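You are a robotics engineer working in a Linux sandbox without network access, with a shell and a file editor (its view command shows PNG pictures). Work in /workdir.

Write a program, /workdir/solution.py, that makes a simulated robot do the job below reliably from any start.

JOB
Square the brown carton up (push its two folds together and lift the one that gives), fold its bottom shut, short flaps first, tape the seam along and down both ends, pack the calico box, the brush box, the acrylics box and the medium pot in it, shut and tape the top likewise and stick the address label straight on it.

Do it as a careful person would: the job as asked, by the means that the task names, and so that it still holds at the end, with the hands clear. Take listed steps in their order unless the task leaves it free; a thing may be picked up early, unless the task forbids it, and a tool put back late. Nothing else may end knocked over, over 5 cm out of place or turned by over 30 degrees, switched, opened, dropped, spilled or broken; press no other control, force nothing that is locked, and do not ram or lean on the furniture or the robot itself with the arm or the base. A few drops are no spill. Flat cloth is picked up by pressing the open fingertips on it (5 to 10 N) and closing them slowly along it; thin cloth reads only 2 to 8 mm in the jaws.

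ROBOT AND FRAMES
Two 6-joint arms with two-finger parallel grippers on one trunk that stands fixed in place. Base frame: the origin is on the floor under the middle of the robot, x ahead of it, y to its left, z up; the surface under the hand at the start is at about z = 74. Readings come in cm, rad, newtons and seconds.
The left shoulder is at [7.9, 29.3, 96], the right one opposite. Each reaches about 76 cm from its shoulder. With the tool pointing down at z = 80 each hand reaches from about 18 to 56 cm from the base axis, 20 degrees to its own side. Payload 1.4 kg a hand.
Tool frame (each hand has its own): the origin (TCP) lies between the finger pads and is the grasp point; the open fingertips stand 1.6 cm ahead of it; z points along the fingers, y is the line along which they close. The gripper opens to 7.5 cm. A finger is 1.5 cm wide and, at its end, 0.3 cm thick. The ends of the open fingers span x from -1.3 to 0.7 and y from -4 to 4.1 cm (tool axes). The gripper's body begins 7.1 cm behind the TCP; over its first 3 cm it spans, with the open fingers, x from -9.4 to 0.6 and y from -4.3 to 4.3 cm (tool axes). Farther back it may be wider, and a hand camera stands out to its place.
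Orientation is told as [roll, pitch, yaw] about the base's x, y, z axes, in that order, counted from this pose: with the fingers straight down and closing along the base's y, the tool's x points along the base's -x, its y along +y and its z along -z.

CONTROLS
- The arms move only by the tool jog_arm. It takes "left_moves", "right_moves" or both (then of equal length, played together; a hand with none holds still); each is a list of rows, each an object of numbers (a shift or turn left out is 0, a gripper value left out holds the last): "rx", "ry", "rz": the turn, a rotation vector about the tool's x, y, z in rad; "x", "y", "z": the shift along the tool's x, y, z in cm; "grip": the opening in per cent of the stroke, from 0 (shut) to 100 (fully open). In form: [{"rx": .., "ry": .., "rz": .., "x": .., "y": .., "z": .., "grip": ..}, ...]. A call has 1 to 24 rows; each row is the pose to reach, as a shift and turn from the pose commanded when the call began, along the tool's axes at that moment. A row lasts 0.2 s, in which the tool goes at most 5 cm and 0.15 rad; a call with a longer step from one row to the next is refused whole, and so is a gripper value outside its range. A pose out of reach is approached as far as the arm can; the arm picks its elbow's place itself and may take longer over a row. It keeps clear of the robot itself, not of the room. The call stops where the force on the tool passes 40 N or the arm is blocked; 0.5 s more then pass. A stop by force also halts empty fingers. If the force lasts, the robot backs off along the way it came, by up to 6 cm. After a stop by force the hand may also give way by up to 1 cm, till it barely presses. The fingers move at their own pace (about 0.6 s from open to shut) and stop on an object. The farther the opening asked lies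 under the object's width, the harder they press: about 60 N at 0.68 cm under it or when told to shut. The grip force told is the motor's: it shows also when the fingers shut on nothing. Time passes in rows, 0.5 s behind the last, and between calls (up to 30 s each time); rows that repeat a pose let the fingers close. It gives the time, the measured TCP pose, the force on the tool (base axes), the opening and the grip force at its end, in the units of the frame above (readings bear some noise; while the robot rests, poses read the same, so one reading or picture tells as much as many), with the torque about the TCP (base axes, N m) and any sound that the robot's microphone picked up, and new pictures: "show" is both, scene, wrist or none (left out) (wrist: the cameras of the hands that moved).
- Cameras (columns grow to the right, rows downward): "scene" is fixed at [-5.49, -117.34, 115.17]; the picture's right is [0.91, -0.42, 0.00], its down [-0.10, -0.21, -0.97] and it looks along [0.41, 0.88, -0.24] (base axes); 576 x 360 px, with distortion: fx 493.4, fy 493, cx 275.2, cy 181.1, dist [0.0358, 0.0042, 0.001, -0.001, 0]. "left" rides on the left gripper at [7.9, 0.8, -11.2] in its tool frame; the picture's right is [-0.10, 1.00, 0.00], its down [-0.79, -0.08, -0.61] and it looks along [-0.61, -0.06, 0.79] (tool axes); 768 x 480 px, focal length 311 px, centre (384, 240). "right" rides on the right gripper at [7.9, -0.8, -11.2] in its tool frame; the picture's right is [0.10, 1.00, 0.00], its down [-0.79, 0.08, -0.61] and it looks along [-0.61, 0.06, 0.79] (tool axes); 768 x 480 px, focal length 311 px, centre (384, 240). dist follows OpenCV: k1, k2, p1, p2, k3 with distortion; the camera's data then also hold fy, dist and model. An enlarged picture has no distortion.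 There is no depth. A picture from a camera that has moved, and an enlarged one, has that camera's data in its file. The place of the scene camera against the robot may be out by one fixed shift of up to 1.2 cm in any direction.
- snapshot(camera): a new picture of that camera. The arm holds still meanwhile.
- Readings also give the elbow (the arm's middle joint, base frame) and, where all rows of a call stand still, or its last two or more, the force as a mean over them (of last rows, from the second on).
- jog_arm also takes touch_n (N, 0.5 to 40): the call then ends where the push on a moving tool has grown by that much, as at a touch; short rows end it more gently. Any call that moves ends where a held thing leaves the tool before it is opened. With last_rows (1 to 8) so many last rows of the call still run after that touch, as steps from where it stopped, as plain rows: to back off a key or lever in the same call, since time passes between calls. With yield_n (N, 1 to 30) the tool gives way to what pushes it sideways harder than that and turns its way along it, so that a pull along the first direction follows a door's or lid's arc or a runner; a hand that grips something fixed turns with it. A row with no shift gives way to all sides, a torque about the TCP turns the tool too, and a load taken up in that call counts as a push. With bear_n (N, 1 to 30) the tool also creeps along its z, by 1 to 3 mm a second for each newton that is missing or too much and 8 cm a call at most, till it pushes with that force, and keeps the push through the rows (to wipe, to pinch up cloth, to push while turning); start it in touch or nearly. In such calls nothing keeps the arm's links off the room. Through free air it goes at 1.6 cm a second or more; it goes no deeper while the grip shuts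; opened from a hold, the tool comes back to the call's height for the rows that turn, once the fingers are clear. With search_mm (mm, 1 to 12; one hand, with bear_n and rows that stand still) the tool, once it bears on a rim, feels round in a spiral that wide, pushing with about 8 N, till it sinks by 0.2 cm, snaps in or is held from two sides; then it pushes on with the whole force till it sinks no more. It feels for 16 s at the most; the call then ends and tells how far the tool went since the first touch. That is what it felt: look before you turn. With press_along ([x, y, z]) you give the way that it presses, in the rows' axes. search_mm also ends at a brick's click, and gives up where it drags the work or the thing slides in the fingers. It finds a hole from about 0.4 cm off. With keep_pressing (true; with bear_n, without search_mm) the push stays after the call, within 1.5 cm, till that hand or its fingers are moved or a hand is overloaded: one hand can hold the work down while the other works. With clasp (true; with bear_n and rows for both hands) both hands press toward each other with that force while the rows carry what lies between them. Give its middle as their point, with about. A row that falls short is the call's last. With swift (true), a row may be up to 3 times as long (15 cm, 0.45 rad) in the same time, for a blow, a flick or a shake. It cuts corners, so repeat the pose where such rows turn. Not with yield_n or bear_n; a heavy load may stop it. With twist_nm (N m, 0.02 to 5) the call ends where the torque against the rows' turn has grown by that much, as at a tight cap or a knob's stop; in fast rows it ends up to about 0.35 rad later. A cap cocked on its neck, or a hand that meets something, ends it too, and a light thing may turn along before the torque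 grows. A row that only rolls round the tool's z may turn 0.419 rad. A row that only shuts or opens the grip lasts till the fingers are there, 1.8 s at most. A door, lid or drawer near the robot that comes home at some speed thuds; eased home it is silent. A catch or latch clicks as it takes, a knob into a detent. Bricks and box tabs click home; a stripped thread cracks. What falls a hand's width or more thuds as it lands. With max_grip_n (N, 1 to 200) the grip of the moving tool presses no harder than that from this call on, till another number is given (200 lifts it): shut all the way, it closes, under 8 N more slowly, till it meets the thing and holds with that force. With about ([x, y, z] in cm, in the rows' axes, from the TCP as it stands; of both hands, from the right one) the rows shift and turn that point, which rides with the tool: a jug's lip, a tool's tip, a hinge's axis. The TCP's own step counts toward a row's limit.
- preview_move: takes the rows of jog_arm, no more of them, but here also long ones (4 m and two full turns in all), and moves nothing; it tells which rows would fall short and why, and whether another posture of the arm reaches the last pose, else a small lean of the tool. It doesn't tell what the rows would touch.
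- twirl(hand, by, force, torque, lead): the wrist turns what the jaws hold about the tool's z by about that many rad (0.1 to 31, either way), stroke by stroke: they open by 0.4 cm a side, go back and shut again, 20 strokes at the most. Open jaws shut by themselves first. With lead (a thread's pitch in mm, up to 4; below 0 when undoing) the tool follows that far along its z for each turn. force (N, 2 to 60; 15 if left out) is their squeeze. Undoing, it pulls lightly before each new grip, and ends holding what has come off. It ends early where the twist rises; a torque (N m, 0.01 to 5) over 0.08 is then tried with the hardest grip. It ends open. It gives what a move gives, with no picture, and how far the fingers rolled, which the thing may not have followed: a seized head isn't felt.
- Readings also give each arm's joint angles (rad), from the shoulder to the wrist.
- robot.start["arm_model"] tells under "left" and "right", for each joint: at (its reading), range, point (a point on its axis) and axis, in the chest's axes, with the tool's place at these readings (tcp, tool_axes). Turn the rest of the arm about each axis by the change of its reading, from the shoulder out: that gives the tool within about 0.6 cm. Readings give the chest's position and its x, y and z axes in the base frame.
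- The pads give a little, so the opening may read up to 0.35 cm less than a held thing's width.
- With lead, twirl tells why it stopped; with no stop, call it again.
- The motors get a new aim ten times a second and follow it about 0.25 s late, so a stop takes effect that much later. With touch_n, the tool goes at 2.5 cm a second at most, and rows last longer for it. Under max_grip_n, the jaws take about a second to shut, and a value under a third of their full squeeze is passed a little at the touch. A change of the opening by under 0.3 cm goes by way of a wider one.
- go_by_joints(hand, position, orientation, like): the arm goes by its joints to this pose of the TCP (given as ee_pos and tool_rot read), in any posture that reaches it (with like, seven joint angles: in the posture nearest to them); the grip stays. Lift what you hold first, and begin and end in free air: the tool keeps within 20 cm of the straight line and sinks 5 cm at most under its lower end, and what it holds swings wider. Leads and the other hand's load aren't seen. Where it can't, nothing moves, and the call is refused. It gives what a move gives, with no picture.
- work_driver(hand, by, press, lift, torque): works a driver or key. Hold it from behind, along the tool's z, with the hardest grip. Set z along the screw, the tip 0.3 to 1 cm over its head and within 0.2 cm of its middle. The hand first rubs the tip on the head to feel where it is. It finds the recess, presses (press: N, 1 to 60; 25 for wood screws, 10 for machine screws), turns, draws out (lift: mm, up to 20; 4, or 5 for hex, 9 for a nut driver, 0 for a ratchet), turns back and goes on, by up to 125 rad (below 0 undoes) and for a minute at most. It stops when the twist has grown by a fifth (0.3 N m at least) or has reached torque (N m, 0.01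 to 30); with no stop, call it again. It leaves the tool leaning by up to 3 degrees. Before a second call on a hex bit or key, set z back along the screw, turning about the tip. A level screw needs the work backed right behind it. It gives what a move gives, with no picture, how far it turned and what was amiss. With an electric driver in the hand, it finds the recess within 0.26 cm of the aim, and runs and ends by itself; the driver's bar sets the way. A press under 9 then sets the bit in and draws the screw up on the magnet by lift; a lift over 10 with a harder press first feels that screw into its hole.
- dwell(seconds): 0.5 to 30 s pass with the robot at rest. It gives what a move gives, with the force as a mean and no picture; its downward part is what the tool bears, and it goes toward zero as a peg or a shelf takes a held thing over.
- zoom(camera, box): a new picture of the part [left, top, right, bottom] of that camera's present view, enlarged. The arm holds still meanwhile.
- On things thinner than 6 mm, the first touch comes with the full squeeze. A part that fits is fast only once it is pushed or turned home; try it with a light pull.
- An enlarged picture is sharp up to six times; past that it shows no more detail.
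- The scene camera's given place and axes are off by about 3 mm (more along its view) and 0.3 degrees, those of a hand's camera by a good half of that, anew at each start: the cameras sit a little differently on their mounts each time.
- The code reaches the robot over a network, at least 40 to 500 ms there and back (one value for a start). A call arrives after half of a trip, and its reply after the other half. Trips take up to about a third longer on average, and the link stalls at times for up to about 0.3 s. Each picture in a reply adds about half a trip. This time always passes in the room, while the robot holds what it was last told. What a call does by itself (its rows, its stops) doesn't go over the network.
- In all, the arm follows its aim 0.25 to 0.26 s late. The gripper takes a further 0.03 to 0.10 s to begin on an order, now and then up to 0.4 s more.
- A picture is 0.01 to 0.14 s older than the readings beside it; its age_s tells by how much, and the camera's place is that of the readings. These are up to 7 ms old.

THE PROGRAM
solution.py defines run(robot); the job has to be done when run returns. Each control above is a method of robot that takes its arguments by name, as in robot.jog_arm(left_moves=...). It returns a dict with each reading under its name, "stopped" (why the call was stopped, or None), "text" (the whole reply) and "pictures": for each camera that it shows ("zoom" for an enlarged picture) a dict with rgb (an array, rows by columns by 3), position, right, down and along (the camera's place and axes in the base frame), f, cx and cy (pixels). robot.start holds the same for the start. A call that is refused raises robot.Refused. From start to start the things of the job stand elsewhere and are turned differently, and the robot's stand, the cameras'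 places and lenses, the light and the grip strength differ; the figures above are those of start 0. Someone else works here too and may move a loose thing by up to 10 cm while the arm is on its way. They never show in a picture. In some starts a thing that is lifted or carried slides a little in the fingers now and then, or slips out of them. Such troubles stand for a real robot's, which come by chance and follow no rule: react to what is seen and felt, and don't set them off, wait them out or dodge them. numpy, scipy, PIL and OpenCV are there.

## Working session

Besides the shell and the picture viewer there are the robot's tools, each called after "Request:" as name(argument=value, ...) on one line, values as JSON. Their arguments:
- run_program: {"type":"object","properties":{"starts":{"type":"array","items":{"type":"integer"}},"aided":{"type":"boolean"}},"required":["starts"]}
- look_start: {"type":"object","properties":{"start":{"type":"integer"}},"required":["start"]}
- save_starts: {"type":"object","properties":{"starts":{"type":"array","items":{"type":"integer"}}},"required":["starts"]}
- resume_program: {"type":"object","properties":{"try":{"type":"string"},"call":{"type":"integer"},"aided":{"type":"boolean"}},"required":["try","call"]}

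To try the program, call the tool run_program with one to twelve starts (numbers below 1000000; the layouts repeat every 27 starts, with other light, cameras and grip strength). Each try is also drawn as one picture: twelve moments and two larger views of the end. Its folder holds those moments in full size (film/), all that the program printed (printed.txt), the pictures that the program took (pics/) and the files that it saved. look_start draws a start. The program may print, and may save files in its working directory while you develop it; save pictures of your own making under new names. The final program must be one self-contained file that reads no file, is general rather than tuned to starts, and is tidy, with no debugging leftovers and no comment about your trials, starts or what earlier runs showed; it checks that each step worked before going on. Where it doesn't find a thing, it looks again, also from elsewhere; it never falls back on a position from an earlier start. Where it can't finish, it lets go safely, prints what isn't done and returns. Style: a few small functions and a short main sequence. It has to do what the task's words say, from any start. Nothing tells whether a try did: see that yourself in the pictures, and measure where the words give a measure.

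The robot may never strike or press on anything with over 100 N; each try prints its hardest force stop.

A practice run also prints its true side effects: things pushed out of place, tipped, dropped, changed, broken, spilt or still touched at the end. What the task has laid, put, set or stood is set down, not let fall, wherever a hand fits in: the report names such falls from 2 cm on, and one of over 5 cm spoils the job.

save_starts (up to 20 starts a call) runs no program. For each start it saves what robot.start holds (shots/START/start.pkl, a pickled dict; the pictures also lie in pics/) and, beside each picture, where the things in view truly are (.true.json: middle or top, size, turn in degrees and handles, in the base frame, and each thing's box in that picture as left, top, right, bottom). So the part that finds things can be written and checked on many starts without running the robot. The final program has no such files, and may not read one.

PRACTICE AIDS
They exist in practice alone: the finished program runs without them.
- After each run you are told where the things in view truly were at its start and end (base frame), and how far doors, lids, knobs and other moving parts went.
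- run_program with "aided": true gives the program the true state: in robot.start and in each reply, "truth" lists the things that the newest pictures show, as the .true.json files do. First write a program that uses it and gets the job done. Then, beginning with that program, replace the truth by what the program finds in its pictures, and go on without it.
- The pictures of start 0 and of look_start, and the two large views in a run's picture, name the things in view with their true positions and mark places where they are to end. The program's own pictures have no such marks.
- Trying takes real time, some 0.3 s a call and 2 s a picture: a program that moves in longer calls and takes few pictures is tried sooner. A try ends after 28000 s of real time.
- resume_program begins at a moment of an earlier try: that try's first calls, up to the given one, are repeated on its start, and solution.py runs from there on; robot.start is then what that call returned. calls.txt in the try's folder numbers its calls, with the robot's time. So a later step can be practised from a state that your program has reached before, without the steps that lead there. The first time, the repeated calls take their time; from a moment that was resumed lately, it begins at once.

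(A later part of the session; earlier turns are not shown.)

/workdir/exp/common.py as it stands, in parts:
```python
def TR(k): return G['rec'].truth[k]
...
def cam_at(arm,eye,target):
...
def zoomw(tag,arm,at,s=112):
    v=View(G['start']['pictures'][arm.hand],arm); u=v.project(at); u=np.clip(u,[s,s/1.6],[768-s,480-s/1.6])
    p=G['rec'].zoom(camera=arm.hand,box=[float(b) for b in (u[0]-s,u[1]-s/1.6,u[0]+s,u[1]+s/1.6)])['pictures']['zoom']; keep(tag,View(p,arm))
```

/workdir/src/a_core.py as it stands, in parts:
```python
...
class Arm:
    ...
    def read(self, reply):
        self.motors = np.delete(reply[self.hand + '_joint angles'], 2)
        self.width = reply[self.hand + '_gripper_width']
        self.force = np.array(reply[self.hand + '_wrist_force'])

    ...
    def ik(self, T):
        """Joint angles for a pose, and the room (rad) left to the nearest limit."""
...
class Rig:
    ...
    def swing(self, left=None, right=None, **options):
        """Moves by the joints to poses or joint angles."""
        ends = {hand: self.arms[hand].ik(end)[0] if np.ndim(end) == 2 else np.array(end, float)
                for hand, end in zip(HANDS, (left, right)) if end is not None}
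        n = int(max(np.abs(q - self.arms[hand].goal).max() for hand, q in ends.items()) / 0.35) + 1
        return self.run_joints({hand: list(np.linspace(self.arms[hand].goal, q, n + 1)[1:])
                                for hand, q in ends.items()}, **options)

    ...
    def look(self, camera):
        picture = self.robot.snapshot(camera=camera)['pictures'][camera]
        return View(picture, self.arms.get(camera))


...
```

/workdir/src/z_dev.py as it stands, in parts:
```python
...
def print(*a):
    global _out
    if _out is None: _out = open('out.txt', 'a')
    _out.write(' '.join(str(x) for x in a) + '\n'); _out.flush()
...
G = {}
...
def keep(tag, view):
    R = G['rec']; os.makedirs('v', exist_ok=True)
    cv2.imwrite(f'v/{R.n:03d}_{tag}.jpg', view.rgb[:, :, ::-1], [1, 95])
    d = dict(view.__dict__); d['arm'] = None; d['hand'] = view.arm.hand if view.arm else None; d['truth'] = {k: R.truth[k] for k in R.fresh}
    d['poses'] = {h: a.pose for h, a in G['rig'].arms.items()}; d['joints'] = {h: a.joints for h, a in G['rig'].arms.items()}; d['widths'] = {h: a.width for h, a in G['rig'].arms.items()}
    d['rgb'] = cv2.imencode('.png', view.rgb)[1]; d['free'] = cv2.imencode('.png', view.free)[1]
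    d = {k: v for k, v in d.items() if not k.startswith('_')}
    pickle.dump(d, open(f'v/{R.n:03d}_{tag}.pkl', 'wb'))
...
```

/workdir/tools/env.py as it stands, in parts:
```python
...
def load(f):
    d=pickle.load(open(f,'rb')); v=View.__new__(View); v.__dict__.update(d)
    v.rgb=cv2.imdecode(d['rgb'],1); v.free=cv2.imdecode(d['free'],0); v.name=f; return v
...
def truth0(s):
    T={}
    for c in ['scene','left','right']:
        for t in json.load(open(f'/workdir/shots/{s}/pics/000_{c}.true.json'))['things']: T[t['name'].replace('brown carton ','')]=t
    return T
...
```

```bash
cd /workdir && cat src/b_calib.py src/c_survey.py src/z_dev.py exp/common.py mk show
```

```text
# ---------------------------------------------------------------- pictures and calibration

class View:
    """A picture with the place of its camera."""

    def __init__(self, picture, arm=None):
        self.rgb, self.arm = picture['rgb'], arm
        self.K = np.array([[picture['f'], 0, picture['cx'] - 0.5],
                           [0, picture.get('fy', picture['f']), picture['cy'] - 0.5], [0, 0, 1]])
        self.free = np.full(self.rgb.shape[:2], 255, np.uint8)
        if arm is None:
            self.T = pose(picture['position'], np.array([picture['right'], picture['down'], picture['along']]).T)
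            if 'dist' in picture:
                self.rgb = cv2.undistort(self.rgb, self.K, np.array(picture['dist'], float))
        else:
            self.motors = arm.joints - arm.offset
            self.T = arm.pose @ arm.camera
            self.mask_gripper(arm)

    def mask_gripper(self, arm):
        half = arm.width / 2
        finger = np.array([[x, half + y, z] for xs, ys, z in (((-1.5, 0.9), (-0.3, 0.7), 2.0),
                                                            ((-9.4, 1.0), (-0.3, 2.2), -6.5))
                           for x in xs for y in ys])
        body = [[x, y, z] for x in (-9.4, 1.0) for y in (-max(half + 2.2, 4.4), max(half + 2.2, 4.4))
                for z in (-6.6, -12)]
        for part in (finger, finger * [1, -1, 1], body):
            hull = cv2.convexHull(self.project(apply(arm.pose, part)).astype(np.int32))
            cv2.fillConvexPoly(self.free, hull, 0)

    def project(self, points):
        p = apply(inv(self.T), points) @ self.K.T
        return p[..., :2] / np.maximum(p[..., 2:], 0.5)

    def rays(self, pixels):
        pixels = np.asarray(pixels, float)
        ones = np.ones(pixels.shape[:-1] + (1,))
        return np.concatenate([pixels, ones], -1) @ np.linalg.inv(self.K).T @ self.T[:3, :3].T

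    def on_level(self, pixels, z):
        rays = self.rays(pixels)
        return self.T[:3, 3] + rays * (z - self.T[2, 3]) / np.minimum(rays[..., 2:], -1e-3)

    def flatten(self, frame, size, scale):
        """The picture as it lies in a frame's xy plane (columns x, rows y), and where it is valid."""
        H = self.K @ (inv(self.T) @ frame)[:3, [0, 1, 3]] / [scale, scale, 1]
        shape = int(size[0] * scale), int(size[1] * scale)
        flat = cv2.warpPerspective(self.rgb, H, shape, flags=cv2.WARP_INVERSE_MAP | cv2.INTER_LINEAR)
        valid = cv2.warpPerspective(self.free, H, shape, flags=cv2.WARP_INVERSE_MAP | cv2.INTER_NEAREST)
        rows, columns = np.ogrid[:shape[1], :shape[0]]
        valid[H[2, 0] * columns + H[2, 1] * rows + H[2, 2] < 1] = 0
        return flat, valid


def landmarks(view):
    """SIFT features of a picture, found in its view from above."""
    frame, scale = shift(10, -70, TABLE + 1.5), 8.0
    flat, valid = view.flatten(frame, (80, 115), scale)
    keys, codes = cv2.SIFT_create(1200, contrastThreshold=0.015).detectAndCompute(
        flat[:, :, 1], cv2.erode(valid, np.ones((9, 9))))
    keep = [i for i, key in enumerate(keys) if key.size < 13]
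    places = apply(frame, np.reshape([(*keys[i].pt, 0) for i in keep], (-1, 3)) / scale)
    return dict(places=places, pixels=view.project(places), codes=codes[keep] if keep else np.zeros((0, 128)),
                angles=np.array([keys[i].angle for i in keep]))


def match(a, b, K):
    """Index pairs of the features that two pictures share."""
    none = np.zeros((0, 2), int)
    if min(len(a['codes']), len(b['codes'])) < 15:
        return none
    d = (a['codes'] ** 2).sum(1)[:, None] + (b['codes'] ** 2).sum(1) - 2 * a['codes'] @ b['codes'].T
    d[np.abs(wrap(a['angles'][:, None] - b['angles'])) > 30] = 1e9
    for axis in (0, 1):
        d[np.abs(a['places'][:, axis, None] - b['places'][:, axis]) > 14] = 1e9
    i, j = np.arange(len(d)), d.argmin(1)
    good = (d[i, j] < 0.6 * np.partition(d, 1, axis=1)[:, 1]) & (d[i, j] < 260 ** 2) & (d.argmin(0)[j] == i)
    i, j = i[good], j[good]
    if len(i) < 12:
        return none
    fits = cv2.findEssentialMat(a['pixels'][i], b['pixels'][j], K, cv2.RANSAC, 0.999, 1.0)[1]
    return none if fits is None or np.count_nonzero(fits) < 10 else np.c_[i, j][fits.ravel() > 0]


def tracks(views):
    """Features seen in three pictures or more: rough places, and (picture, feature, pixel) sightings."""
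    marks = [landmarks(view) for view in views]
    first = np.cumsum([0] + [len(m['pixels']) for m in marks])
    links = np.concatenate([match(marks[a], marks[b], views[a].K) + first[[a, b]]
                            for a, b in itertools.combinations(range(len(views)), 2)])
    graph = sparse.coo_matrix((np.ones(len(links)), links.T), shape=(first[-1],) * 2)
    label = connected_components(graph, directed=False)[1]
    owner = np.repeat(np.arange(len(views)), np.diff(first))
    pixels, places = (np.concatenate([m[key] for m in marks]) for key in ('pixels', 'places'))
    groups = [np.flatnonzero(label == k) for k in np.flatnonzero(np.bincount(label) >= 3)]
    groups = [g for g in groups if len(set(owner[g])) == len(g)]
    if len(groups) < 30:
        raise Unfinished('the cameras show too little to calibrate the arms')
    seen = np.concatenate(groups)
    feature = np.repeat(np.arange(len(groups)), [len(g) for g in groups])
    return np.array([places[g].mean(0) for g in groups]), owner[seen], feature, pixels[seen]


def error_prior(views):
    """Inverse covariance of each picture's six joint errors and three shifts.

    One arm's pictures share their zero errors, and these leave the fingertips within millimetres."""
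    zero = np.diag(np.r_[np.radians([0.6, 0.5, 0.6, 2.3, 2.3, 2.5]), 0.17, 0.17, 0.2] ** 2)
    scatter = np.diag(np.r_[np.radians([0.17, 0.17, 0.17, 0.3, 0.3, 0.45]), 0.05, 0.05, 0.05] ** 2)
    covariance = np.kron(np.eye(len(views)), scatter)
    for arm in {view.arm for view in views}:
        T, points, axes = arm.chain(np.array([0.1, 0.5, 1.58, 1.08, 1.65, 0.4]))
        tie = np.eye(9)
        tie[6:, :6] = -np.cross(axes, T[:3, 3] - points).T
        own = [float(view.arm is arm) for view in views]
        covariance += np.kron(np.outer(own, own), tie @ zero @ tie.T)
    return np.linalg.inv(covariance)


def calibrate(views):
    """Bundle adjustment for the arms' zero errors; it also corrects the pictures' places."""
    X, picture, feature, pixels = tracks(views)
    K, prior, errors = views[0].K, error_prior(views), np.zeros((len(views), 9))
    for step in range(30):
        chains = [v.arm.chain(v.motors + e[:6]) for v, e in zip(views, errors)]
        for view, chain, error in zip(views, chains, errors):
            view.T = shift(*error[6:]) @ chain[0] @ view.arm.camera
        T = np.array([v.T for v in views])[picture]
        points, axes = (np.array([c[k] for c in chains])[picture] for k in (1, 2))
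        p = np.einsum('nji,nj->ni', T[:, :3, :3], X[feature] - T[:, :3, 3])
        miss = p[:, :2] / p[:, 2:] * K[0, 0] + K[:2, 2] - pixels
        weight = 1.5 / np.sqrt(1 + (miss ** 2).sum(1) / max(0.7, 40 * 0.75 ** step) ** 2)
        lens = np.concatenate([np.broadcast_to(np.eye(2), (len(p), 2, 2)), -p[:, :2, None] / p[:, 2:, None]], 2)
        JX = lens * (K[0, 0] * weight / p[:, 2])[:, None, None] @ T[:, :3, :3].transpose(0, 2, 1)
        Jq = np.concatenate([-JX @ np.cross(axes, X[feature][:, None] - points).transpose(0, 2, 1), -JX], 2)
        change, moved = schur_step(Jq, JX, miss * weight[:, None], picture, feature, prior, errors)
        errors, X = errors + change, X + np.clip(moved, -4, 4)
    for arm in {view.arm for view in views}:
        mean = np.mean([e for v, e in zip(views, errors) if v.arm is arm], axis=0)
        arm.offset, arm.drift, arm.goal = mean[:6], mean[6:], arm.goal + mean[:6]


def schur_step(Jq, JX, miss, picture, feature, prior, errors):
    """One Gauss-Newton step for the pictures' errors and the features' places."""
    (n, k), m = errors.shape, feature.max() + 1
    U, V, W = np.zeros((n, k, n, k)), np.tile(np.eye(3) * 1e-3, (m, 1, 1)), np.zeros((m, n, k, 3))
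    gq, gX = np.zeros((n, k)), np.zeros((m, 3))
    np.add.at(U, (picture, slice(None), picture), Jq.transpose(0, 2, 1) @ Jq)
    np.add.at(V, feature, JX.transpose(0, 2, 1) @ JX)
    np.add.at(W, (feature, picture), Jq.transpose(0, 2, 1) @ JX)
    np.add.at(gq, picture, np.einsum('nij,ni->nj', Jq, miss))
    np.add.at(gX, feature, np.einsum('nij,ni->nj', JX, miss))
    W, V = W.reshape(m, k * n, 3), np.linalg.inv(V)
    WV = W @ V
    S = U.reshape(k * n, k * n) + prior - np.tensordot(WV, W, ([0, 2], [0, 2]))
    change = -np.linalg.solve(S, gq.ravel() + prior @ errors.ravel() - np.einsum('mij,mj->i', WV, gX))
    return change.reshape(n, k), -np.einsum('mij,mj->mi', V, gX + change @ W)


SURVEY = {'left': [[-0.29, 0.03, 2.27, 0.92, 0.78, 0.45], [-0.25, -0.14, 2.22, 1.11, 0.69, -0.81],
                   [0.73, -0.83, 2.23, 1.19, 1.88, -1.39], [1.14, -0.61, 2.65, 0.7, 2.29, -0.9],
                   [0.45, 0.3, 1.18, 1.44, 1.7, -0.3]],
          'right': [[0.4, 0.45, 1.16, 1.39, 1.44, 0.19], [0.94, -0.56, 2.48, 0.68, 2.34, 0.11],
                    [-0.09, -1.0, 2.5, 1.01, 1.18, -1.67], [-0.35, -0.1, 2.27, 1.23, 0.59, -1.22],
                    [-0.27, 0.26, 1.86, 1.34, 1.0, -0.25]]}


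def survey(rig):
    """Look at the table from several postures and calibrate the arms on these pictures."""
    views = [View(rig.robot.start['pictures'][hand], rig.arms[hand]) for hand in HANDS]
    for left, right in zip(*SURVEY.values()):
        rig.swing(left, right, hold=4)
        views += [rig.look(hand) for hand in HANDS]
    calibrate(views)
    return views


# ================================================================ DEV HARNESS
import pickle, os, traceback, time
np.set_printoptions(precision=1, suppress=True, linewidth=220)
_out = None
def print(*a):
    global _out
    if _out is None: _out = open('out.txt', 'a')
    _out.write(' '.join(str(x) for x in a) + '\n'); _out.flush()
class Rec:
    def __init__(s, robot, n=0):
        s.__dict__.update(r=robot, n=n, start=robot.start, Refused=robot.Refused, truth={}, t=robot.start.get('time', 0), log=[], fresh=set())
        s.note(robot.start)
    def note(s, r):
        s.fresh = set()
        for t in r.get('truth', []):
            k = t['name'].replace('brown carton ', ''); s.truth[k] = t; s.fresh.add(k)
        s.t = r.get('time', s.t)
    def __getattr__(s, k):
        if k.startswith('__'): raise AttributeError(k)
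        def call(**kw):
            s.n += 1
            r = getattr(s.r, k)(**kw); s.note(r)
            s.log.append((s.n, k, {a: b for a, b in r.items() if a not in ('pictures', 'text')}))
            extra = [l for l in r.get('text', '').split('\n') if not l.startswith(('time', 'left_', 'right_', 'chest', 'left joints', 'right joints', 'stops so')) and 'it has an f' not in l and l]
            if extra and k != 'snapshot': print(f'   [{s.n}] !!', ' / '.join(extra)[:300])
            return r
        return call
G = {}
def state():
    R = G['rec']; T = R.truth; o = ''
    f = lambda k: (f"{T[k]['now']:.0f}" + ('' if k in R.fresh else '?')) if k in T else '-'
    if 'brown carton' in T:
        c = T['brown carton']; o += f"C{c['centre']} y{c['yaw']:.0f} t{c['tilt']}{'' if 'brown carton' in R.fresh else '?'} "
    if T:
        o += 'W ' + ' '.join(f(k + ' wall') for k in ('left', 'back', 'right'))
        for e in ('bottom', 'top'): o += f' {e[0].upper()} ' + ' '.join(k[0] + f(f'{k} {e} flap') for k in ('left', 'right', 'front', 'back'))
    return o
def say(tag, *hands):
    R = G['rec']; rig = G['rig']; o = f'[{R.n} {R.t:.0f}s] {tag}'
    for h in hands:
        a = rig.arms[{'l': 'left', 'r': 'right'}.get(h, h)]; g = a.fk(a.goal)
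        o += f" | {h[0]} {a.pose[:3,3]} d{a.pose[:3,3]-g[:3,3]} a{np.degrees(rotvec(a.pose@inv(g)))} F{a.force.round(0)} w{a.width}"
    print(o, '|', state())
def shot(tag, at=None, r=22, cams=()):
    R = G['rec']
    if at is not None:
        v = G['scene']; u = v.project(at); s = r * v.K[0, 0] / np.linalg.norm(np.array(at) - v.T[:3, 3]); s = min(s, 287)
        x, y = np.clip(u[0], s, 576 - s), np.clip(u[1], s / 1.6, 360 - s / 1.6)
        p = R.zoom(camera='scene', box=[float(b) for b in (x - s, y - s / 1.6, x + s, y + s / 1.6)])['pictures']['zoom']
        keep(tag + '_s', View(p))
    for c in cams: keep(tag + '_' + c[0], G['rig'].look({'l': 'left', 'r': 'right', 's': 'scene'}.get(c, c)))
def keep(tag, view):
    R = G['rec']; os.makedirs('v', exist_ok=True)
    cv2.imwrite(f'v/{R.n:03d}_{tag}.jpg', view.rgb[:, :, ::-1], [1, 95])
    d = dict(view.__dict__); d['arm'] = None; d['hand'] = view.arm.hand if view.arm else None; d['truth'] = {k: R.truth[k] for k in R.fresh}
    d['poses'] = {h: a.pose for h, a in G['rig'].arms.items()}; d['joints'] = {h: a.joints for h, a in G['rig'].arms.items()}; d['widths'] = {h: a.width for h, a in G['rig'].arms.items()}
    d['rgb'] = cv2.imencode('.png', view.rgb)[1]; d['free'] = cv2.imencode('.png', view.free)[1]
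    d = {k: v for k, v in d.items() if not k.startswith('_')}
    pickle.dump(d, open(f'v/{R.n:03d}_{tag}.pkl', 'wb'))
def checkpoint(name, S):
    R = G['rec']; rig = G['rig']
    pickle.dump(dict(n=R.n, arms={h: a.__dict__ for h, a in rig.arms.items()}, S=S, truth=R.truth, start=G['start']), open(f'ck_{name}.pkl', 'wb'))
    print(f'== checkpoint {name} at call {R.n}, {R.t:.0f} s, real {time.time()-G["t0"]:.0f}')
def run(robot):
    G['t0'] = time.time(); cv2.setNumThreads(1)
    ck = pickle.load(open(RESUME, 'rb')) if RESUME else None
    G['rec'] = R = Rec(robot, ck['n'] if ck else 0)
    G['start'] = R.start = ck['start'] if ck else robot.start
    G['rig'] = rig = Rig(R); G['scene'] = View(R.start['pictures']['scene']); S = {}
    if ck:
        for h, d in ck['arms'].items(): rig.arms[h].__dict__.update(d)
        R.truth = {**ck['truth'], **R.truth}; S = ck['S']
    try:
        experiment(rig, S)
    except Exception:
        print(traceback.format_exc())
    print(f'end {R.n} calls {R.t:.0f} s real {time.time()-G["t0"]:.0f} cpu {time.process_time():.0f}')
    pickle.dump(R.log, open('log.pkl', 'wb'))
def TR(k): return G['rec'].truth[k]
def flat_frame():
    # origin: on the table under the front wall's middle; x away from the robot, y to the left
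    t=TR('front bottom flap'); c=np.array(TR('brown carton')['centre']); p=np.array(TR('back wall')['pivot'])
    y=unit((c-p)*[1,1,0]); return pose([c[0],c[1],74],np.c_[np.cross(y,[0,0,1]),y,[0,0,1]])
def tipF(arm,F,own=TIP): return apply(inv(F)@arm.pose,own).round(2).tolist()
def cam_at(arm,eye,target):
    best=None
    for a in range(0,360,20):
        z=unit(np.subtract(target,eye)); x=unit(np.cross(z,[np.cos(np.radians(a)),np.sin(np.radians(a)),0]))
        T=pose(eye,np.c_[x,np.cross(z,x),z])@turn('x',-24)@inv(arm.camera); q,room=arm.ik(T)
        low=apply(T,[[0,4,1.6],[0,-4,1.6],[-9.4,5,-7],[-9.4,-5,-7]])
        if low[:,2].min()<82: room-=5
        if best is None or room>best[0]: best=room,T
    print('room',best[0]); return best[1]
def zoomw(tag,arm,at,s=112):
    v=View(G['start']['pictures'][arm.hand],arm); u=v.project(at); u=np.clip(u,[s,s/1.6],[768-s,480-s/1.6])
    p=G['rec'].zoom(camera=arm.hand,box=[float(b) for b in (u[0]-s,u[1]-s/1.6,u[0]+s,u[1]+s/1.6)])['pictures']['zoom']; keep(tag,View(p,arm))
#!/bin/bash
# usage: ./mk exp/file.py [checkpoint.pkl]
cd /workdir
{ echo "import os; os.environ['OPENBLAS_NUM_THREADS']='1'"; cat $(ls src/[a-y]_*.py) src/z_dev.py exp/common.py $1; if [ -n "$2" ]; then echo "RESUME='/workdir/$2'"; else echo "RESUME=None"; fi; } > solution.py
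python3 -m py_compile solution.py; date +%T
[ -n "$2" ] && [ -z "$3" ] && python3 tools/dry.py
true
#!/bin/bash
# usage: ./show [cols] [width] [glob]  : montage of the last run's views + its log
cd /workdir; n=$(ls -d runs/* | tail -1 | cut -d_ -f1); date +%T
for d in ${n}_*; do echo "## $d"; cat $d/out.txt; done
python3 -c "import cv2,numpy;cv2.imwrite('tmp/a.png',numpy.zeros((20,20),'uint8'))"; f=$(ls ${n}_*/v/${3:-*}.jpg 2>/dev/null); [ -n "$f" ] && python3 tools/mont.py tmp/a.png ${1:-3} ${2:-512} $f
```

```bash
cd /workdir && cat tools/env.py tools/body.py tools/dry.py tools/mont.py; cat exp/e9.py exp/e10.py exp/e12.py
```

```text
import glob,os,pickle,sys,json
os.environ['OPENBLAS_NUM_THREADS']='1'
for f in sorted(glob.glob('/workdir/src/[a-y]_*.py')): exec(compile(open(f).read(),f,'exec'))
np.set_printoptions(precision=2,suppress=True,linewidth=220)
sys.path.insert(0,'/workdir/tools')
from mont import mont
def load(f):
    d=pickle.load(open(f,'rb')); v=View.__new__(View); v.__dict__.update(d)
    v.rgb=cv2.imdecode(d['rgb'],1); v.free=cv2.imdecode(d['free'],0); v.name=f; return v
def start(s): return pickle.load(open(f'/workdir/shots/{s}/start.pkl','rb'))
def truth0(s):
    T={}
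    for c in ['scene','left','right']:
        for t in json.load(open(f'/workdir/shots/{s}/pics/000_{c}.true.json'))['things']: T[t['name'].replace('brown carton ','')]=t
    return T
def draw_box(im,v,T,size,col=(0,255,0),k=1):
    P=np.array([[a,b,c] for a in(-1,1) for b in(-1,1) for c in(-1,1)])*np.array(size)/2; uv=((v.project(apply(T,P))+.5)*k-.5)
    for i in range(8):
        for b in(1,2,4):
            if not i&b: cv2.line(im,tuple((uv[i]*16).astype(int).tolist()),tuple((uv[i|b]*16).astype(int).tolist()),col,1,cv2.LINE_AA,4)
def draw_line(im,v,P,col=(0,255,0),closed=False,k=1):
    cv2.polylines(im,[(((v.project(P)+.5)*k-.5)*16).astype(np.int32)],closed,col,1,cv2.LINE_AA,4)
# boxes (frame index, lo, hi) of the arm; frames: 0 J1,1 upper,2 fore,3 J4,4 J5,5 J6,6 tool
def frames_of(hand,q):
    s=1 if hand=='right' else -1; d=np.degrees(q)
    links=[shift(6,-30*s,96)@turn('z',s*d[0]),shift(2)@turn('y',d[1]),shift(z=26.4)@turn('y',d[2]),shift(-6,0,24.5)@turn('y',d[3]),shift(z=7.4)@turn('x',s*(d[4]-90)),turn('z',s*d[5]),shift(4.4,0,16.63)]
    return list(itertools.accumulate(links,np.matmul))
def corners(lo,hi): return np.array([[a,b,c] for a in(lo[0],hi[0]) for b in(lo[1],hi[1]) for c in(lo[2],hi[2])],float)
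def cyl(axis,c,r,a,b):
    o=[]
    for t in np.arange(10)*np.pi/5:
        for e in(a,b):
            p=np.array(c,float); p[axis]=e; p[(axis+1)%3]+=r*np.cos(t); p[(axis+2)%3]+=r*np.sin(t); o.append(p)
    return np.array(o)
def tool_parts(hand,w):
    s=1 if hand=='left' else -1; h=w/2
    tipp=np.r_[corners((-1.0,h,1.7),(0.6,h+.3,1.7)),corners((-2.9,h,-2),(0.6,h+.8,-2))]
    base=np.r_[corners((-2.9,h,-2),(0.6,h+.8,-2)),corners((-9.2,h,-7.1),(0.6,h+2.1,-6.3))]
    return dict(tipA=tipp,tipB=tipp*[1,-1,1],finA=base,finB=base*[1,-1,1],body=corners((-9.4,-4.4,-10),(0.6,4.4,-7.1)),motor=cyl(2,(-4.4,0,0),2.95,-19.5,-10),
      cam=corners((7.1,0.8*s-1.1,-12.9),(9.6,0.8*s+1.1,-10.4)),stalk=corners((-2,0.4*s-.8,-12),(8,0.4*s+.8,-11)))
def parts(hand,q,w):
    f=frames_of(hand,q)
    P=dict(upper=apply(f[1],corners((-3.2,-4,-3),(3.2,4,29.5))),fore=apply(f[2],corners((-8.6,-2.8,2),(-3.4,2.8,22))),elbow=apply(f[2],corners((-8.6,-4,-3),(3,4,6))),
      j4=apply(f[3],cyl(1,(0,0,0),3.1,-3.6,3.6)),j5=apply(f[3],cyl(0,(0,0,7.4),3.1,-9,-3)),br=apply(f[3],corners((-7,-3.5,-1),(0,3.5,5))))
    P.update({k:apply(f[6],v) for k,v in tool_parts(hand,w).items()}); return P
def draw_parts(im,v,P,col=(0,255,0)):
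    for p in P.values(): cv2.polylines(im,[cv2.convexHull(v.project(p).astype(np.int32))],True,col,1,cv2.LINE_AA)
# dry run of solution.py with an ideal robot (reach check only): dry.py run_dir/ck.pkl
import sys,pickle,os,numpy as np,re
os.makedirs('/workdir/tmp/dry',exist_ok=True);os.chdir('/workdir/tmp/dry');open('out.txt','w').close()
g={'__name__':'sol'};exec(compile(open('/workdir/solution.py').read(),'/workdir/solution.py','exec'),g)
ck=pickle.load(open(g['RESUME'],'rb'))
class Fake:
    class Refused(Exception): pass
    def __init__(s):
        s.start=dict(ck['start']);s.start.pop('truth',None);s.a={h:g['Arm'](h,s.start) for h in g['HANDS']};s.q={h:ck['arms'][h]['aim'] for h in s.a};s.w={h:ck['arms'][h]['width'] for h in s.a}
    def jog_arm(s,**k):
        r=dict(s.start,text='',stopped=None)
        for h,a in s.a.items():
            T=a.fk(s.q[h]);worst=9
            for m in k.get(h+'_moves',[]):
                s.q[h],room=a.ik(T@g['pose']([m['x'],m['y'],m['z']],g['matrix']([m['rx'],m['ry'],m['rz']])));s.w[h]=m.get('grip',s.w[h]/.075)*.075
                if room<worst: worst,qq=room,s.q[h]
            if worst<0.02: r['text']+=f'limit {h} {qq.round(2).tolist()}\n'
            A=g['G']['rig'].arms[h];r[h+'_joint angles']=list(np.insert(s.q[h]-A.lead*g['FRICTION']/(g['FRICTION']+g['PLAY'])-A.strain(A.goal),2,0));r[h+'_gripper_width']=s.w[h]
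        return r
    def snapshot(s,camera): return dict(pictures=ck['start']['pictures'])
    def zoom(s,camera,box): return dict(pictures={'zoom':ck['start']['pictures']['scene']})
    def dwell(s,seconds): return s.jog_arm()
g['keep']=lambda *a:None
g['run'](Fake())
L=open('out.txt').read().split('\n')
for i,l in enumerate(L):
    if not l.startswith(('[','==')) or '!!' in L[i-1]: print(l[:200 if not l.startswith('[') else 40])
import sys,cv2,numpy as np
def mont(files,out,cols=3,w=None,labels=None):
    ims=[cv2.imread(f) if isinstance(f,str) else f for f in files]
    if w is None: w=ims[0].shape[1]
    h=max(int(i.shape[0]*w/i.shape[1]) for i in ims)
    o=np.zeros(((len(ims)+cols-1)//cols*h,cols*w,3),np.uint8)
    for k,i in enumerate(ims):
        i=cv2.resize(i,(w,int(i.shape[0]*w/i.shape[1])),interpolation=cv2.INTER_AREA if w<i.shape[1] else cv2.INTER_CUBIC)
        lab=labels[k] if labels else (files[k][-28:] if isinstance(files[k],str) else str(k))
        cv2.putText(i,lab,(3,14),0,0.45,(0,0,0),3);cv2.putText(i,lab,(3,14),0,0.45,(0,255,255),1)
        o[k//cols*h:k//cols*h+i.shape[0],k%cols*w:k%cols*w+w]=i
    cv2.imwrite(out,o)
if __name__=='__main__':
    mont(sys.argv[4:],sys.argv[1],int(sys.argv[2]),int(sys.argv[3]))
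def experiment(rig,S):
    F=flat_frame(); S['F']=F; at=apply(F,[0,-5,8]); X,Y,Z=F[:3,:3].T
    L=lambda x,z: F@hand_at([x,2,z],[0.05,-0.45,-1],[0,1,0])
    al=[0.4,0.72,-0.57]; cs=[-1,0,0]; T=F@hand_at([0,0,0],al,cs); own=TIP+[0,-np.sign(T[2,1])*3.9,0]
    R=lambda y,z: F@hand_at([-2,y,z],al,cs,own)
    rig.swing(L(-13.5,6),R(-29,7),grips=dict(left=0,right=7.5),hold=3); say('above','l','r')
    rig.move(L(-13.5,0),R(-27.5,0),speed=5,hold=2); say('low','l','r'); print(tipF(rig.left,F),tipF(rig.right,F,own))
    zl=tipF(rig.left,F)[2]; zr=tipF(rig.right,F,own)[2]
    rig.move([L(-13.5,zl+0.7),L(-11.6,zl+0.7)],speed=3); say('shave','l'); print(tipF(rig.left,F))
    rig.move(L(-11.6,zl+0.3),speed=2); rig.left.push=-12*Z
    rig.move(L(-11.6,zl+0.3)); say('pin','l'); print(tipF(rig.left,F)); shot('pin',cams='l')
    checkpoint('pin',S)
    rig.move(right=R(-25.3,zr),speed=3); say('push','l','r'); shot('push',cams='r'); print(tipF(rig.right,F,own))
    def arc(a,r):
        a=np.radians(a); return R(-11-r*np.cos(a)-0.2*np.sin(a),0.35+r*np.sin(a)-0.3*np.cos(a))
    rig.move(right=[arc(a,r) for a,r in((8,14),(15,13.8),(25,13.6))],speed=3); say('25','l','r'); shot('25',at,28,cams='lr')
    checkpoint('25',S)
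    if TR('back wall')['now']>170: return
    cur=25
    for top in(60,90,110):
        rig.move(right=[arc(a,13) for a in range(cur,top+1,5)],speed=8); say(f'{top}','l','r'); shot(f'{top}',at,28); say('')
        rig.move(right=[arc(a,13) for a in range(top,20,-5)],speed=8,hold=4); say(f'back','l','r')
    shot('end',at,28); say('')
def experiment(rig,S):
    F=S['F']; at=apply(F,[0,-5,8]); X,Y,Z=F[:3,:3].T
    al=[0.4,0.66,-0.64]; cs=[-1,0,0]; T=F@hand_at([0,0,0],al,cs); own=TIP+[0,-np.sign(T[2,1])*1.3,0]
    R=lambda y,z: F@hand_at([-9.5,y,z],al,cs,own)
    rig.move(left=F@hand_at([-11.6,2,1.1],[0.42,-0.45,-1],[0,1,0]),speed=8); say('lean','l'); print(tipF(rig.left,F))
    rig.move(right=R(-27.8,3),grips=dict(right=2.3),hold=3)
    rig.move(right=R(-27.8,0),speed=5,hold=2); say('low','l','r'); print(tipF(rig.right,F,own))
    zr=tipF(rig.right,F,own)[2]
    rig.move(right=R(-25.0,zr),speed=3); say('push','l','r'); shot('push',cams='r'); print(tipF(rig.right,F,own))
    def arc(a,r):
        a=np.radians(a); return R(-10.9-r*np.cos(a)-0.2*np.sin(a),0.35+r*np.sin(a)-0.0*np.cos(a))
    rig.move(right=[arc(a,r) for a,r in((8,14),(15,13.8))],speed=3); say('15','l','r'); shot('15',cams='lr')
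    rig.move(right=[arc(a,r) for a,r in((20,13.7),(25,13.6))],speed=3); say('25','l','r'); shot('25',cams='lr')
    checkpoint('25',S)
    if TR('back wall')['now']>170: return
    cur=25
    for top in(60,90,110):
        rig.move(right=[arc(a,13) for a in range(cur,top+1,5)],speed=8); say(f'{top}','l','r'); shot(f'{top}',cams='l'); say('')
        rig.move(right=[arc(a,13) for a in range(top,20,-5)],speed=8,hold=4); say(f'back','l','r')
    shot('end',at,28); say('')
def experiment(rig,S):
    F=S['F']; at=apply(F,[0,-5,8]); X,Y,Z=F[:3,:3].T
    al=[0.5,0.7,-0.5]; cs=[-1,0,0]
    R=lambda y,z,x=-4: F@hand_at([x,y,z],al,cs)
    def arc(a,r):
        a=np.radians(a); return R(-11.3-r*np.cos(a)-0.6*np.sin(a),0.35+r*np.sin(a)-0.6*np.cos(a))
    T=rig.right.pose@shift(z=-8)
    while rig.move(right=T,speed=10,hold=4): pass
    shot('rel',cams='r'); say('released','l','r')
    rig.left.push=0*Z
    L=lambda x,y,z: F@hand_at([x,y,z],[0.9,-0.6,-0.8],[0,1,0])
    rig.move(left=[L(-12,1,3),L(-9.3,-1,3),L(-9.3,-1,1.2)],speed=8); rig.left.push=-12*Z; rig.move(left=L(-9.3,-1,1.)); shot('pin',cams='r'); say('pin','l')
    checkpoint('rel',S)
    rig.move(right=R(-26,18),grips=dict(right=0))
    for top in(125,145):
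        a0=180-TR('back wall')['now']
        rig.move(right=[arc(a0-25,12)])
        rig.move(right=[arc(a,12) for a in range(int(a0)-20,top+1,5)],speed=8); shot(f'{top}',cams='r'); say(f'{top}','l','r')
        checkpoint(f'{top}',S)
        rig.move(right=[arc(a,12) for a in range(top,40,-5)],speed=10,hold=4); shot(f'r{top}',cams='r'); say(f'back','l','r')
        checkpoint(f'r{top}',S)
    rig.robot.dwell(seconds=10); shot('end',at,28); say('')
```

View /workdir/start0/pics/000_scene.png

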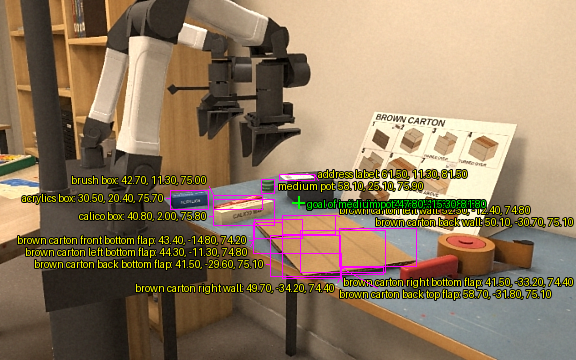

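```bash
cd /workdir && ls shots/22 shots/22/pics && python3 -c "
import json
for t in json.load(open('shots/22/pics/000_scene.true.json')): print(t)
" 2>&1 | cut -c1-420
```

```text
shots/22:
pics
start.pkl

shots/22/pics:
000_left.json
000_left.png
000_left.true.json
000_right.json
000_right.png
000_right.true.json
000_scene.json
000_scene.png
000_scene.true.json
time_s
things
```

```bash
cd /workdir && python3 -c "
exec(open('tools/env.py').read())
for k,t in truth0(22).items(): print(str(t)[:520])
"; cat > exp/e14.py <<'E'
def experiment(rig,S):
    g=TR('red tape gun'); print(g); c=np.array(g['centre'])
    for i,(eye,tg) in enumerate((((52,-52,103),(63,-48,78)), ((58,-40,98),(68,-45,78)), ((59,-57,97),(69,-46,78)),((66,-36,92),(70,-46,78)),((45,-62,97),(58,-50,78)))):
        T=cam_at(rig.right,eye,tg)
        if rig.right.ik(T)[1]<0: continue
        rig.swing(right=T,hold=4); keep(f'g{i}',rig.look('right')); zoomw(f'z{i}',rig.right,np.array([70,-45,78.]),s=90)
E
./mk exp/e14.py runs/008_start22/ck_cal.pkl
```

```text
{'name': 'brown carton', 'centre': [47.9, -12.0, 74.2], 'size': [22.0, 9.6, 0.4], 'yaw': -74.0, 'tilt': 0, 'foot_top_z': [74.0, 74.3]}
{'name': 'calico box', 'centre': [40.2, 4.0, 75.8], 'size': [17.0, 4.0, 3.6], 'yaw': 16.0, 'tilt': 0, 'foot_top_z': [74.0, 77.6], 'box': [504, 127, 564, 277]}
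{'name': 'brown carton inside', 'top': [43.8, -13.2, 81.8], 'size': [20.8, 13.8], 'yaw': -74.0}
{'name': 'brush box', 'centre': [38.2, 10.7, 75.0], 'size': [16.5, 3.0, 2.0], 'yaw': 16.0, 'tilt': 0, 'foot_top_z': [74.0, 76.0], 'box': [564, 118, 631, 262]}
{'name': 'acrylics box', 'centre': [27.9, 18.3, 75.7], 'size': [10.0, 5.2, 3.4], 'yaw': -150.0, 'tilt': 0, 'foot_top_z': [74.0, 77.4], 'box': [684, 36, 768, 176]}
{'name': 'medium pot', 'centre': [46.8, 27.6, 75.9], 'size': [4.4, 4.4, 3.8], 'yaw': 43.0, 'tilt': 0, 'foot_top_z': [74.0, 77.8], 'box': [667, 255, 729, 300]}
{'name': 'address label', 'centre': [56.1, 14.8, 81.5], 'size': [6.0, 9.0, 0.0], 'yaw': -74.0, 'tilt': 0, 'foot_top_z': [81.4, 81.6], 'box': [577, 324, 614, 370]}
{'name': 'brown carton left bottom flap', 'centre': [39.0, -10.9, 74.8], 'handles': [[36.8, -14.1, 74.9]], 'moves': 'turns', 'axis': [0.28, -0.96, 0.03], 'pivot': [42.7, -9.9, 74.8], 'now': 0.0, 'shut_open': [90.0, 0.0], 'box': [327, 138, 465, 221]}
{'name': 'brown carton front bottom flap', 'centre': [39.6, -14.4, 74.2], 'handles': [[35.7, -11.8, 74.2]], 'moves': 'turns', 'axis': [-0.28, 0.96, 0.0], 'pivot': [43.3, -13.4, 74.2], 'now': 0.0, 'shut_open': [90.0, 0.0], 'box': [269, 133, 461, 215]}
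{'name': 'brown carton left wall', 'centre': [46.9, -8.7, 74.8], 'moves': 'turns', 'axis': [-0.96, -0.28, 0.0], 'pivot': [49.0, -15.9, 74.9], 'now': 2.0, 'shut_open': [90.0, 0.0], 'box': [343, 201, 469, 275]}
{'name': 'brown carton back bottom flap', 'centre': [43.7, -28.8, 75.1], 'handles': [[41.8, -33.1, 75.1]], 'moves': 'turns', 'axis': [0.28, -0.96, 0.0], 'pivot': [47.4, -27.8, 75.1], 'now': 0.0, 'shut_open': [90.0, 0.0], 'box': [149, 159, 339, 239]}
{'name': 'label feeder', 'centre': [59.8, 15.8, 77.7], 'size': [12.0, 11.8, 7.5], 'yaw': -74.0, 'tilt': 0, 'foot_top_z': [74.0, 81.5], 'box': [553, 297, 633, 389]}
{'name': 'brown carton left top flap', 'centre': [54.8, -6.4, 74.8], 'handles': [[57.7, -5.6, 74.8]], 'moves': 'turns', 'axis': [-0.28, 0.96, -0.03], 'pivot': [51.2, -7.4, 74.8], 'now': 0.0, 'shut_open': [90.0, 0.0], 'box': [362, 263, 454, 312]}
{'name': 'brown carton right bottom flap', 'centre': [45.1, -32.1, 74.4], 'handles': [[41.5, -30.6, 74.4]], 'moves': 'turns', 'axis': [-0.28, 0.96, -0.03], 'pivot': [48.7, -31.0, 74.4], 'now': -0.0, 'shut_open': [90.0, 0.0]}
{'name': 'brown carton back wall', 'centre': [52.0, -26.4, 75.1], 'moves': 'turns', 'axis': [-0.96, -0.28, 0.0], 'pivot': [55.1, -37.0, 74.9], 'now': 178.0, 'shut_open': [90.0, 0.0], 'box': [182, 217, 361, 284]}
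{'name': 'brown carton front top flap', 'centre': [56.2, -9.7, 74.2], 'handles': [[59.0, -8.8, 74.2]], 'moves': 'turns', 'axis': [0.28, -0.96, 0.0], 'pivot': [52.5, -10.7, 74.2], 'now': 0.0, 'shut_open': [90.0, 0.0], 'box': [359, 275, 372, 309]}
04:04:23
Traceback (most recent call last):
  File "/workdir/solution.py", line 525, in run
    experiment(rig, S)
    ~~~~~~~~~~^^^^^^^^
  File "/workdir/solution.py", line 549, in experiment
    g=TR('red tape gun'); print(g); c=np.array(g['centre'])
  File "/workdir/solution.py", line 530, in TR
    def TR(k): return G['rec'].truth[k]
                      ~~~~~~~~~~~~~~^^^
KeyError: 'red tape gun'

end 15 calls 0 s real 0 cpu 0
```

```bash
cd /workdir && cat > exp/e14.py <<'E'
def experiment(rig,S):
    for i,(eye,tg) in enumerate((((52,-52,103),(63,-48,78)), ((58,-40,98),(68,-45,78)), ((59,-57,97),(69,-46,78)),((62,-34,94),(70,-46,78)),((45,-62,97),(58,-50,78)))):
        T=cam_at(rig.right,eye,tg)
        if rig.right.ik(T)[1]<0: continue
        rig.swing(right=T,hold=4); keep(f'g{i}',rig.look('right')); zoomw(f'z{i}',rig.right,np.array([70,-45,78.]),s=90)
    for k,t in G['rec'].truth.items():
        if 'tape' in k or 'gun' in k: print(t)
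E
./mk exp/e14.py runs/008_start22/ck_cal.pkl
```

```text
04:04:31
room 0.5220734040280535
room 0.6752398022949566
room 0.17690109159273015
room 0.5123943880750421
room 0.5417558474432496
end 34 calls 0 s real 0 cpu 0
```

Request:
resume_program(try="008_start22", call=15, aided=true)

```text
start 22: the program ran to its end; ended at 59 s after 19 calls; force stops 0; side effects: none; picture: runs/023_start22/film.png
truly, at the start (base frame, cm): brown carton middle [47.9, -12.0, 74.2], turned -74.0 degrees; calico box middle [40.2, 4.0, 75.8], turned 16.0 degrees; brown carton inside top [43.8, -13.2, 81.8], turned -74.0 degrees; brush box middle [38.2, 10.7, 75.0], turned 16.0 degrees; acrylics box middle [27.9, 18.3, 75.7], turned -150.0 degrees; medium pot middle [46.8, 27.6, 75.9], turned 43.0 degrees; address label middle [56.1, 14.8, 81.5], turned -74.0 degrees; brown carton left bottom flap middle [39.0, -10.9, 74.8], turned to 0.0 degrees (shut 90.0, open 0.0); brown carton front bottom flap middle [39.6, -14.4, 74.2], turned to 0.0 degrees (shut 90.0, open 0.0); brown carton left wall middle [46.9, -8.7, 74.8], turned to 2.0 degrees (shut 90.0, open 0.0); brown carton back bottom flap middle [43.7, -28.8, 75.1], turned to 0.0 degrees (shut 90.0, open 0.0); label feeder middle [59.8, 15.8, 77.7], turned -74.0 degrees; brown carton left top flap middle [54.8, -6.4, 74.8], turned to 0.0 degrees (shut 90.0, open 0.0); brown carton right bottom flap middle [45.1, -32.1, 74.4], turned to -0.0 degrees (shut 90.0, open 0.0); brown carton back wall middle [52.0, -26.4, 75.1], turned to 178.0 degrees (shut 90.0, open 0.0); brown carton front top flap middle [56.2, -9.7, 74.2], turned to 0.0 degrees (shut 90.0, open 0.0)
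truly, at the end (base frame, cm): brown carton middle [47.9, -12.0, 74.2], turned -74.0 degrees; calico box middle [40.2, 4.0, 75.8], turned 16.0 degrees; brown carton inside top [43.8, -13.2, 81.8], turned -74.0 degrees; brush box middle [38.2, 10.7, 75.0], turned 16.0 degrees; acrylics box middle [27.9, 18.3, 75.7], turned -150.0 degrees; medium pot middle [46.8, 27.6, 75.9], turned 43.0 degrees; address label middle [56.1, 14.8, 81.5], turned -74.0 degrees; red tape gun middle [61.5, -48.8, 76.9], turned 26.0 degrees; brown carton right bottom flap middle [45.1, -32.1, 74.4], turned to -0.0 degrees (shut 90.0, open 0.0); brown carton right wall middle [53.0, -29.8, 74.4], turned to 2.0 degrees (shut 90.0, open 0.0); brown carton back bottom flap middle [43.7, -28.8, 75.1], turned to 0.0 degrees (shut 90.0, open 0.0); brown carton back wall middle [52.0, -26.4, 75.1], turned to 178.0 degrees (shut 90.0, open 0.0); brown carton right top flap middle [60.9, -27.5, 74.4], turned to -0.0 degrees (shut 90.0, open 0.0); brown carton back top flap middle [60.3, -24.1, 75.1], turned to 0.0 degrees (shut 90.0, open 0.0); label feeder middle [59.8, 15.8, 77.7], turned -74.0 degrees; brown carton left wall middle [46.9, -8.7, 74.8], turned to 2.0 degrees (shut 90.0, open 0.0)
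truly, parts that move: brown carton left bottom flap turns from 90 (shut) to 0 (open) degrees: 0 at the start, 0 to 0 on the way, 0 at the end; brown carton front bottom flap turns from 90 (shut) to 0 (open) degrees: 0 at the start, 0 to 0 on the way, 0 at the end; brown carton left wall turns from 90 (shut) to 0 (open) degrees: 2 at the start, 2 to 2 on the way, 2 at the end; brown carton back bottom flap turns from 90 (shut) to 0 (open) degrees: 0 at the start, 0 to 0 on the way, 0 at the end; brown carton left top flap turns from 90 (shut) to 0 (open) degrees: 0 at the start, 0 to 0 on the way, 0 at the end; brown carton right bottom flap turns from 90 (shut) to 0 (open) degrees: -0 at the start, -0 to -0 on the way, -0 at the end; brown carton back wall turns from 90 (shut) to 0 (open) degrees: 178 at the start, 178 to 178 on the way, 178 at the end; brown carton front top flap turns from 90 (shut) to 0 (open) degrees: 0 at the start, 0 to 0 on the way, 0 at the end
```

```bash
cd /workdir && ./show 2 768
```

```text
04:05:13
## runs/023_start22
room 0.5220734040280535
room 0.6752398022949566
room 0.17690109159273015
room 0.5123943880750421
room 0.5417558474432496
{'name': 'red tape gun', 'centre': [61.5, -48.8, 76.9], 'size': [30.7, 12.5, 5.8], 'yaw': 26.0, 'tilt': 0, 'foot_top_z': [74.0, 79.8], 'handles': [[53.8, -54.5, 76.9]]}
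end 34 calls 59 s real 25 cpu 1
```

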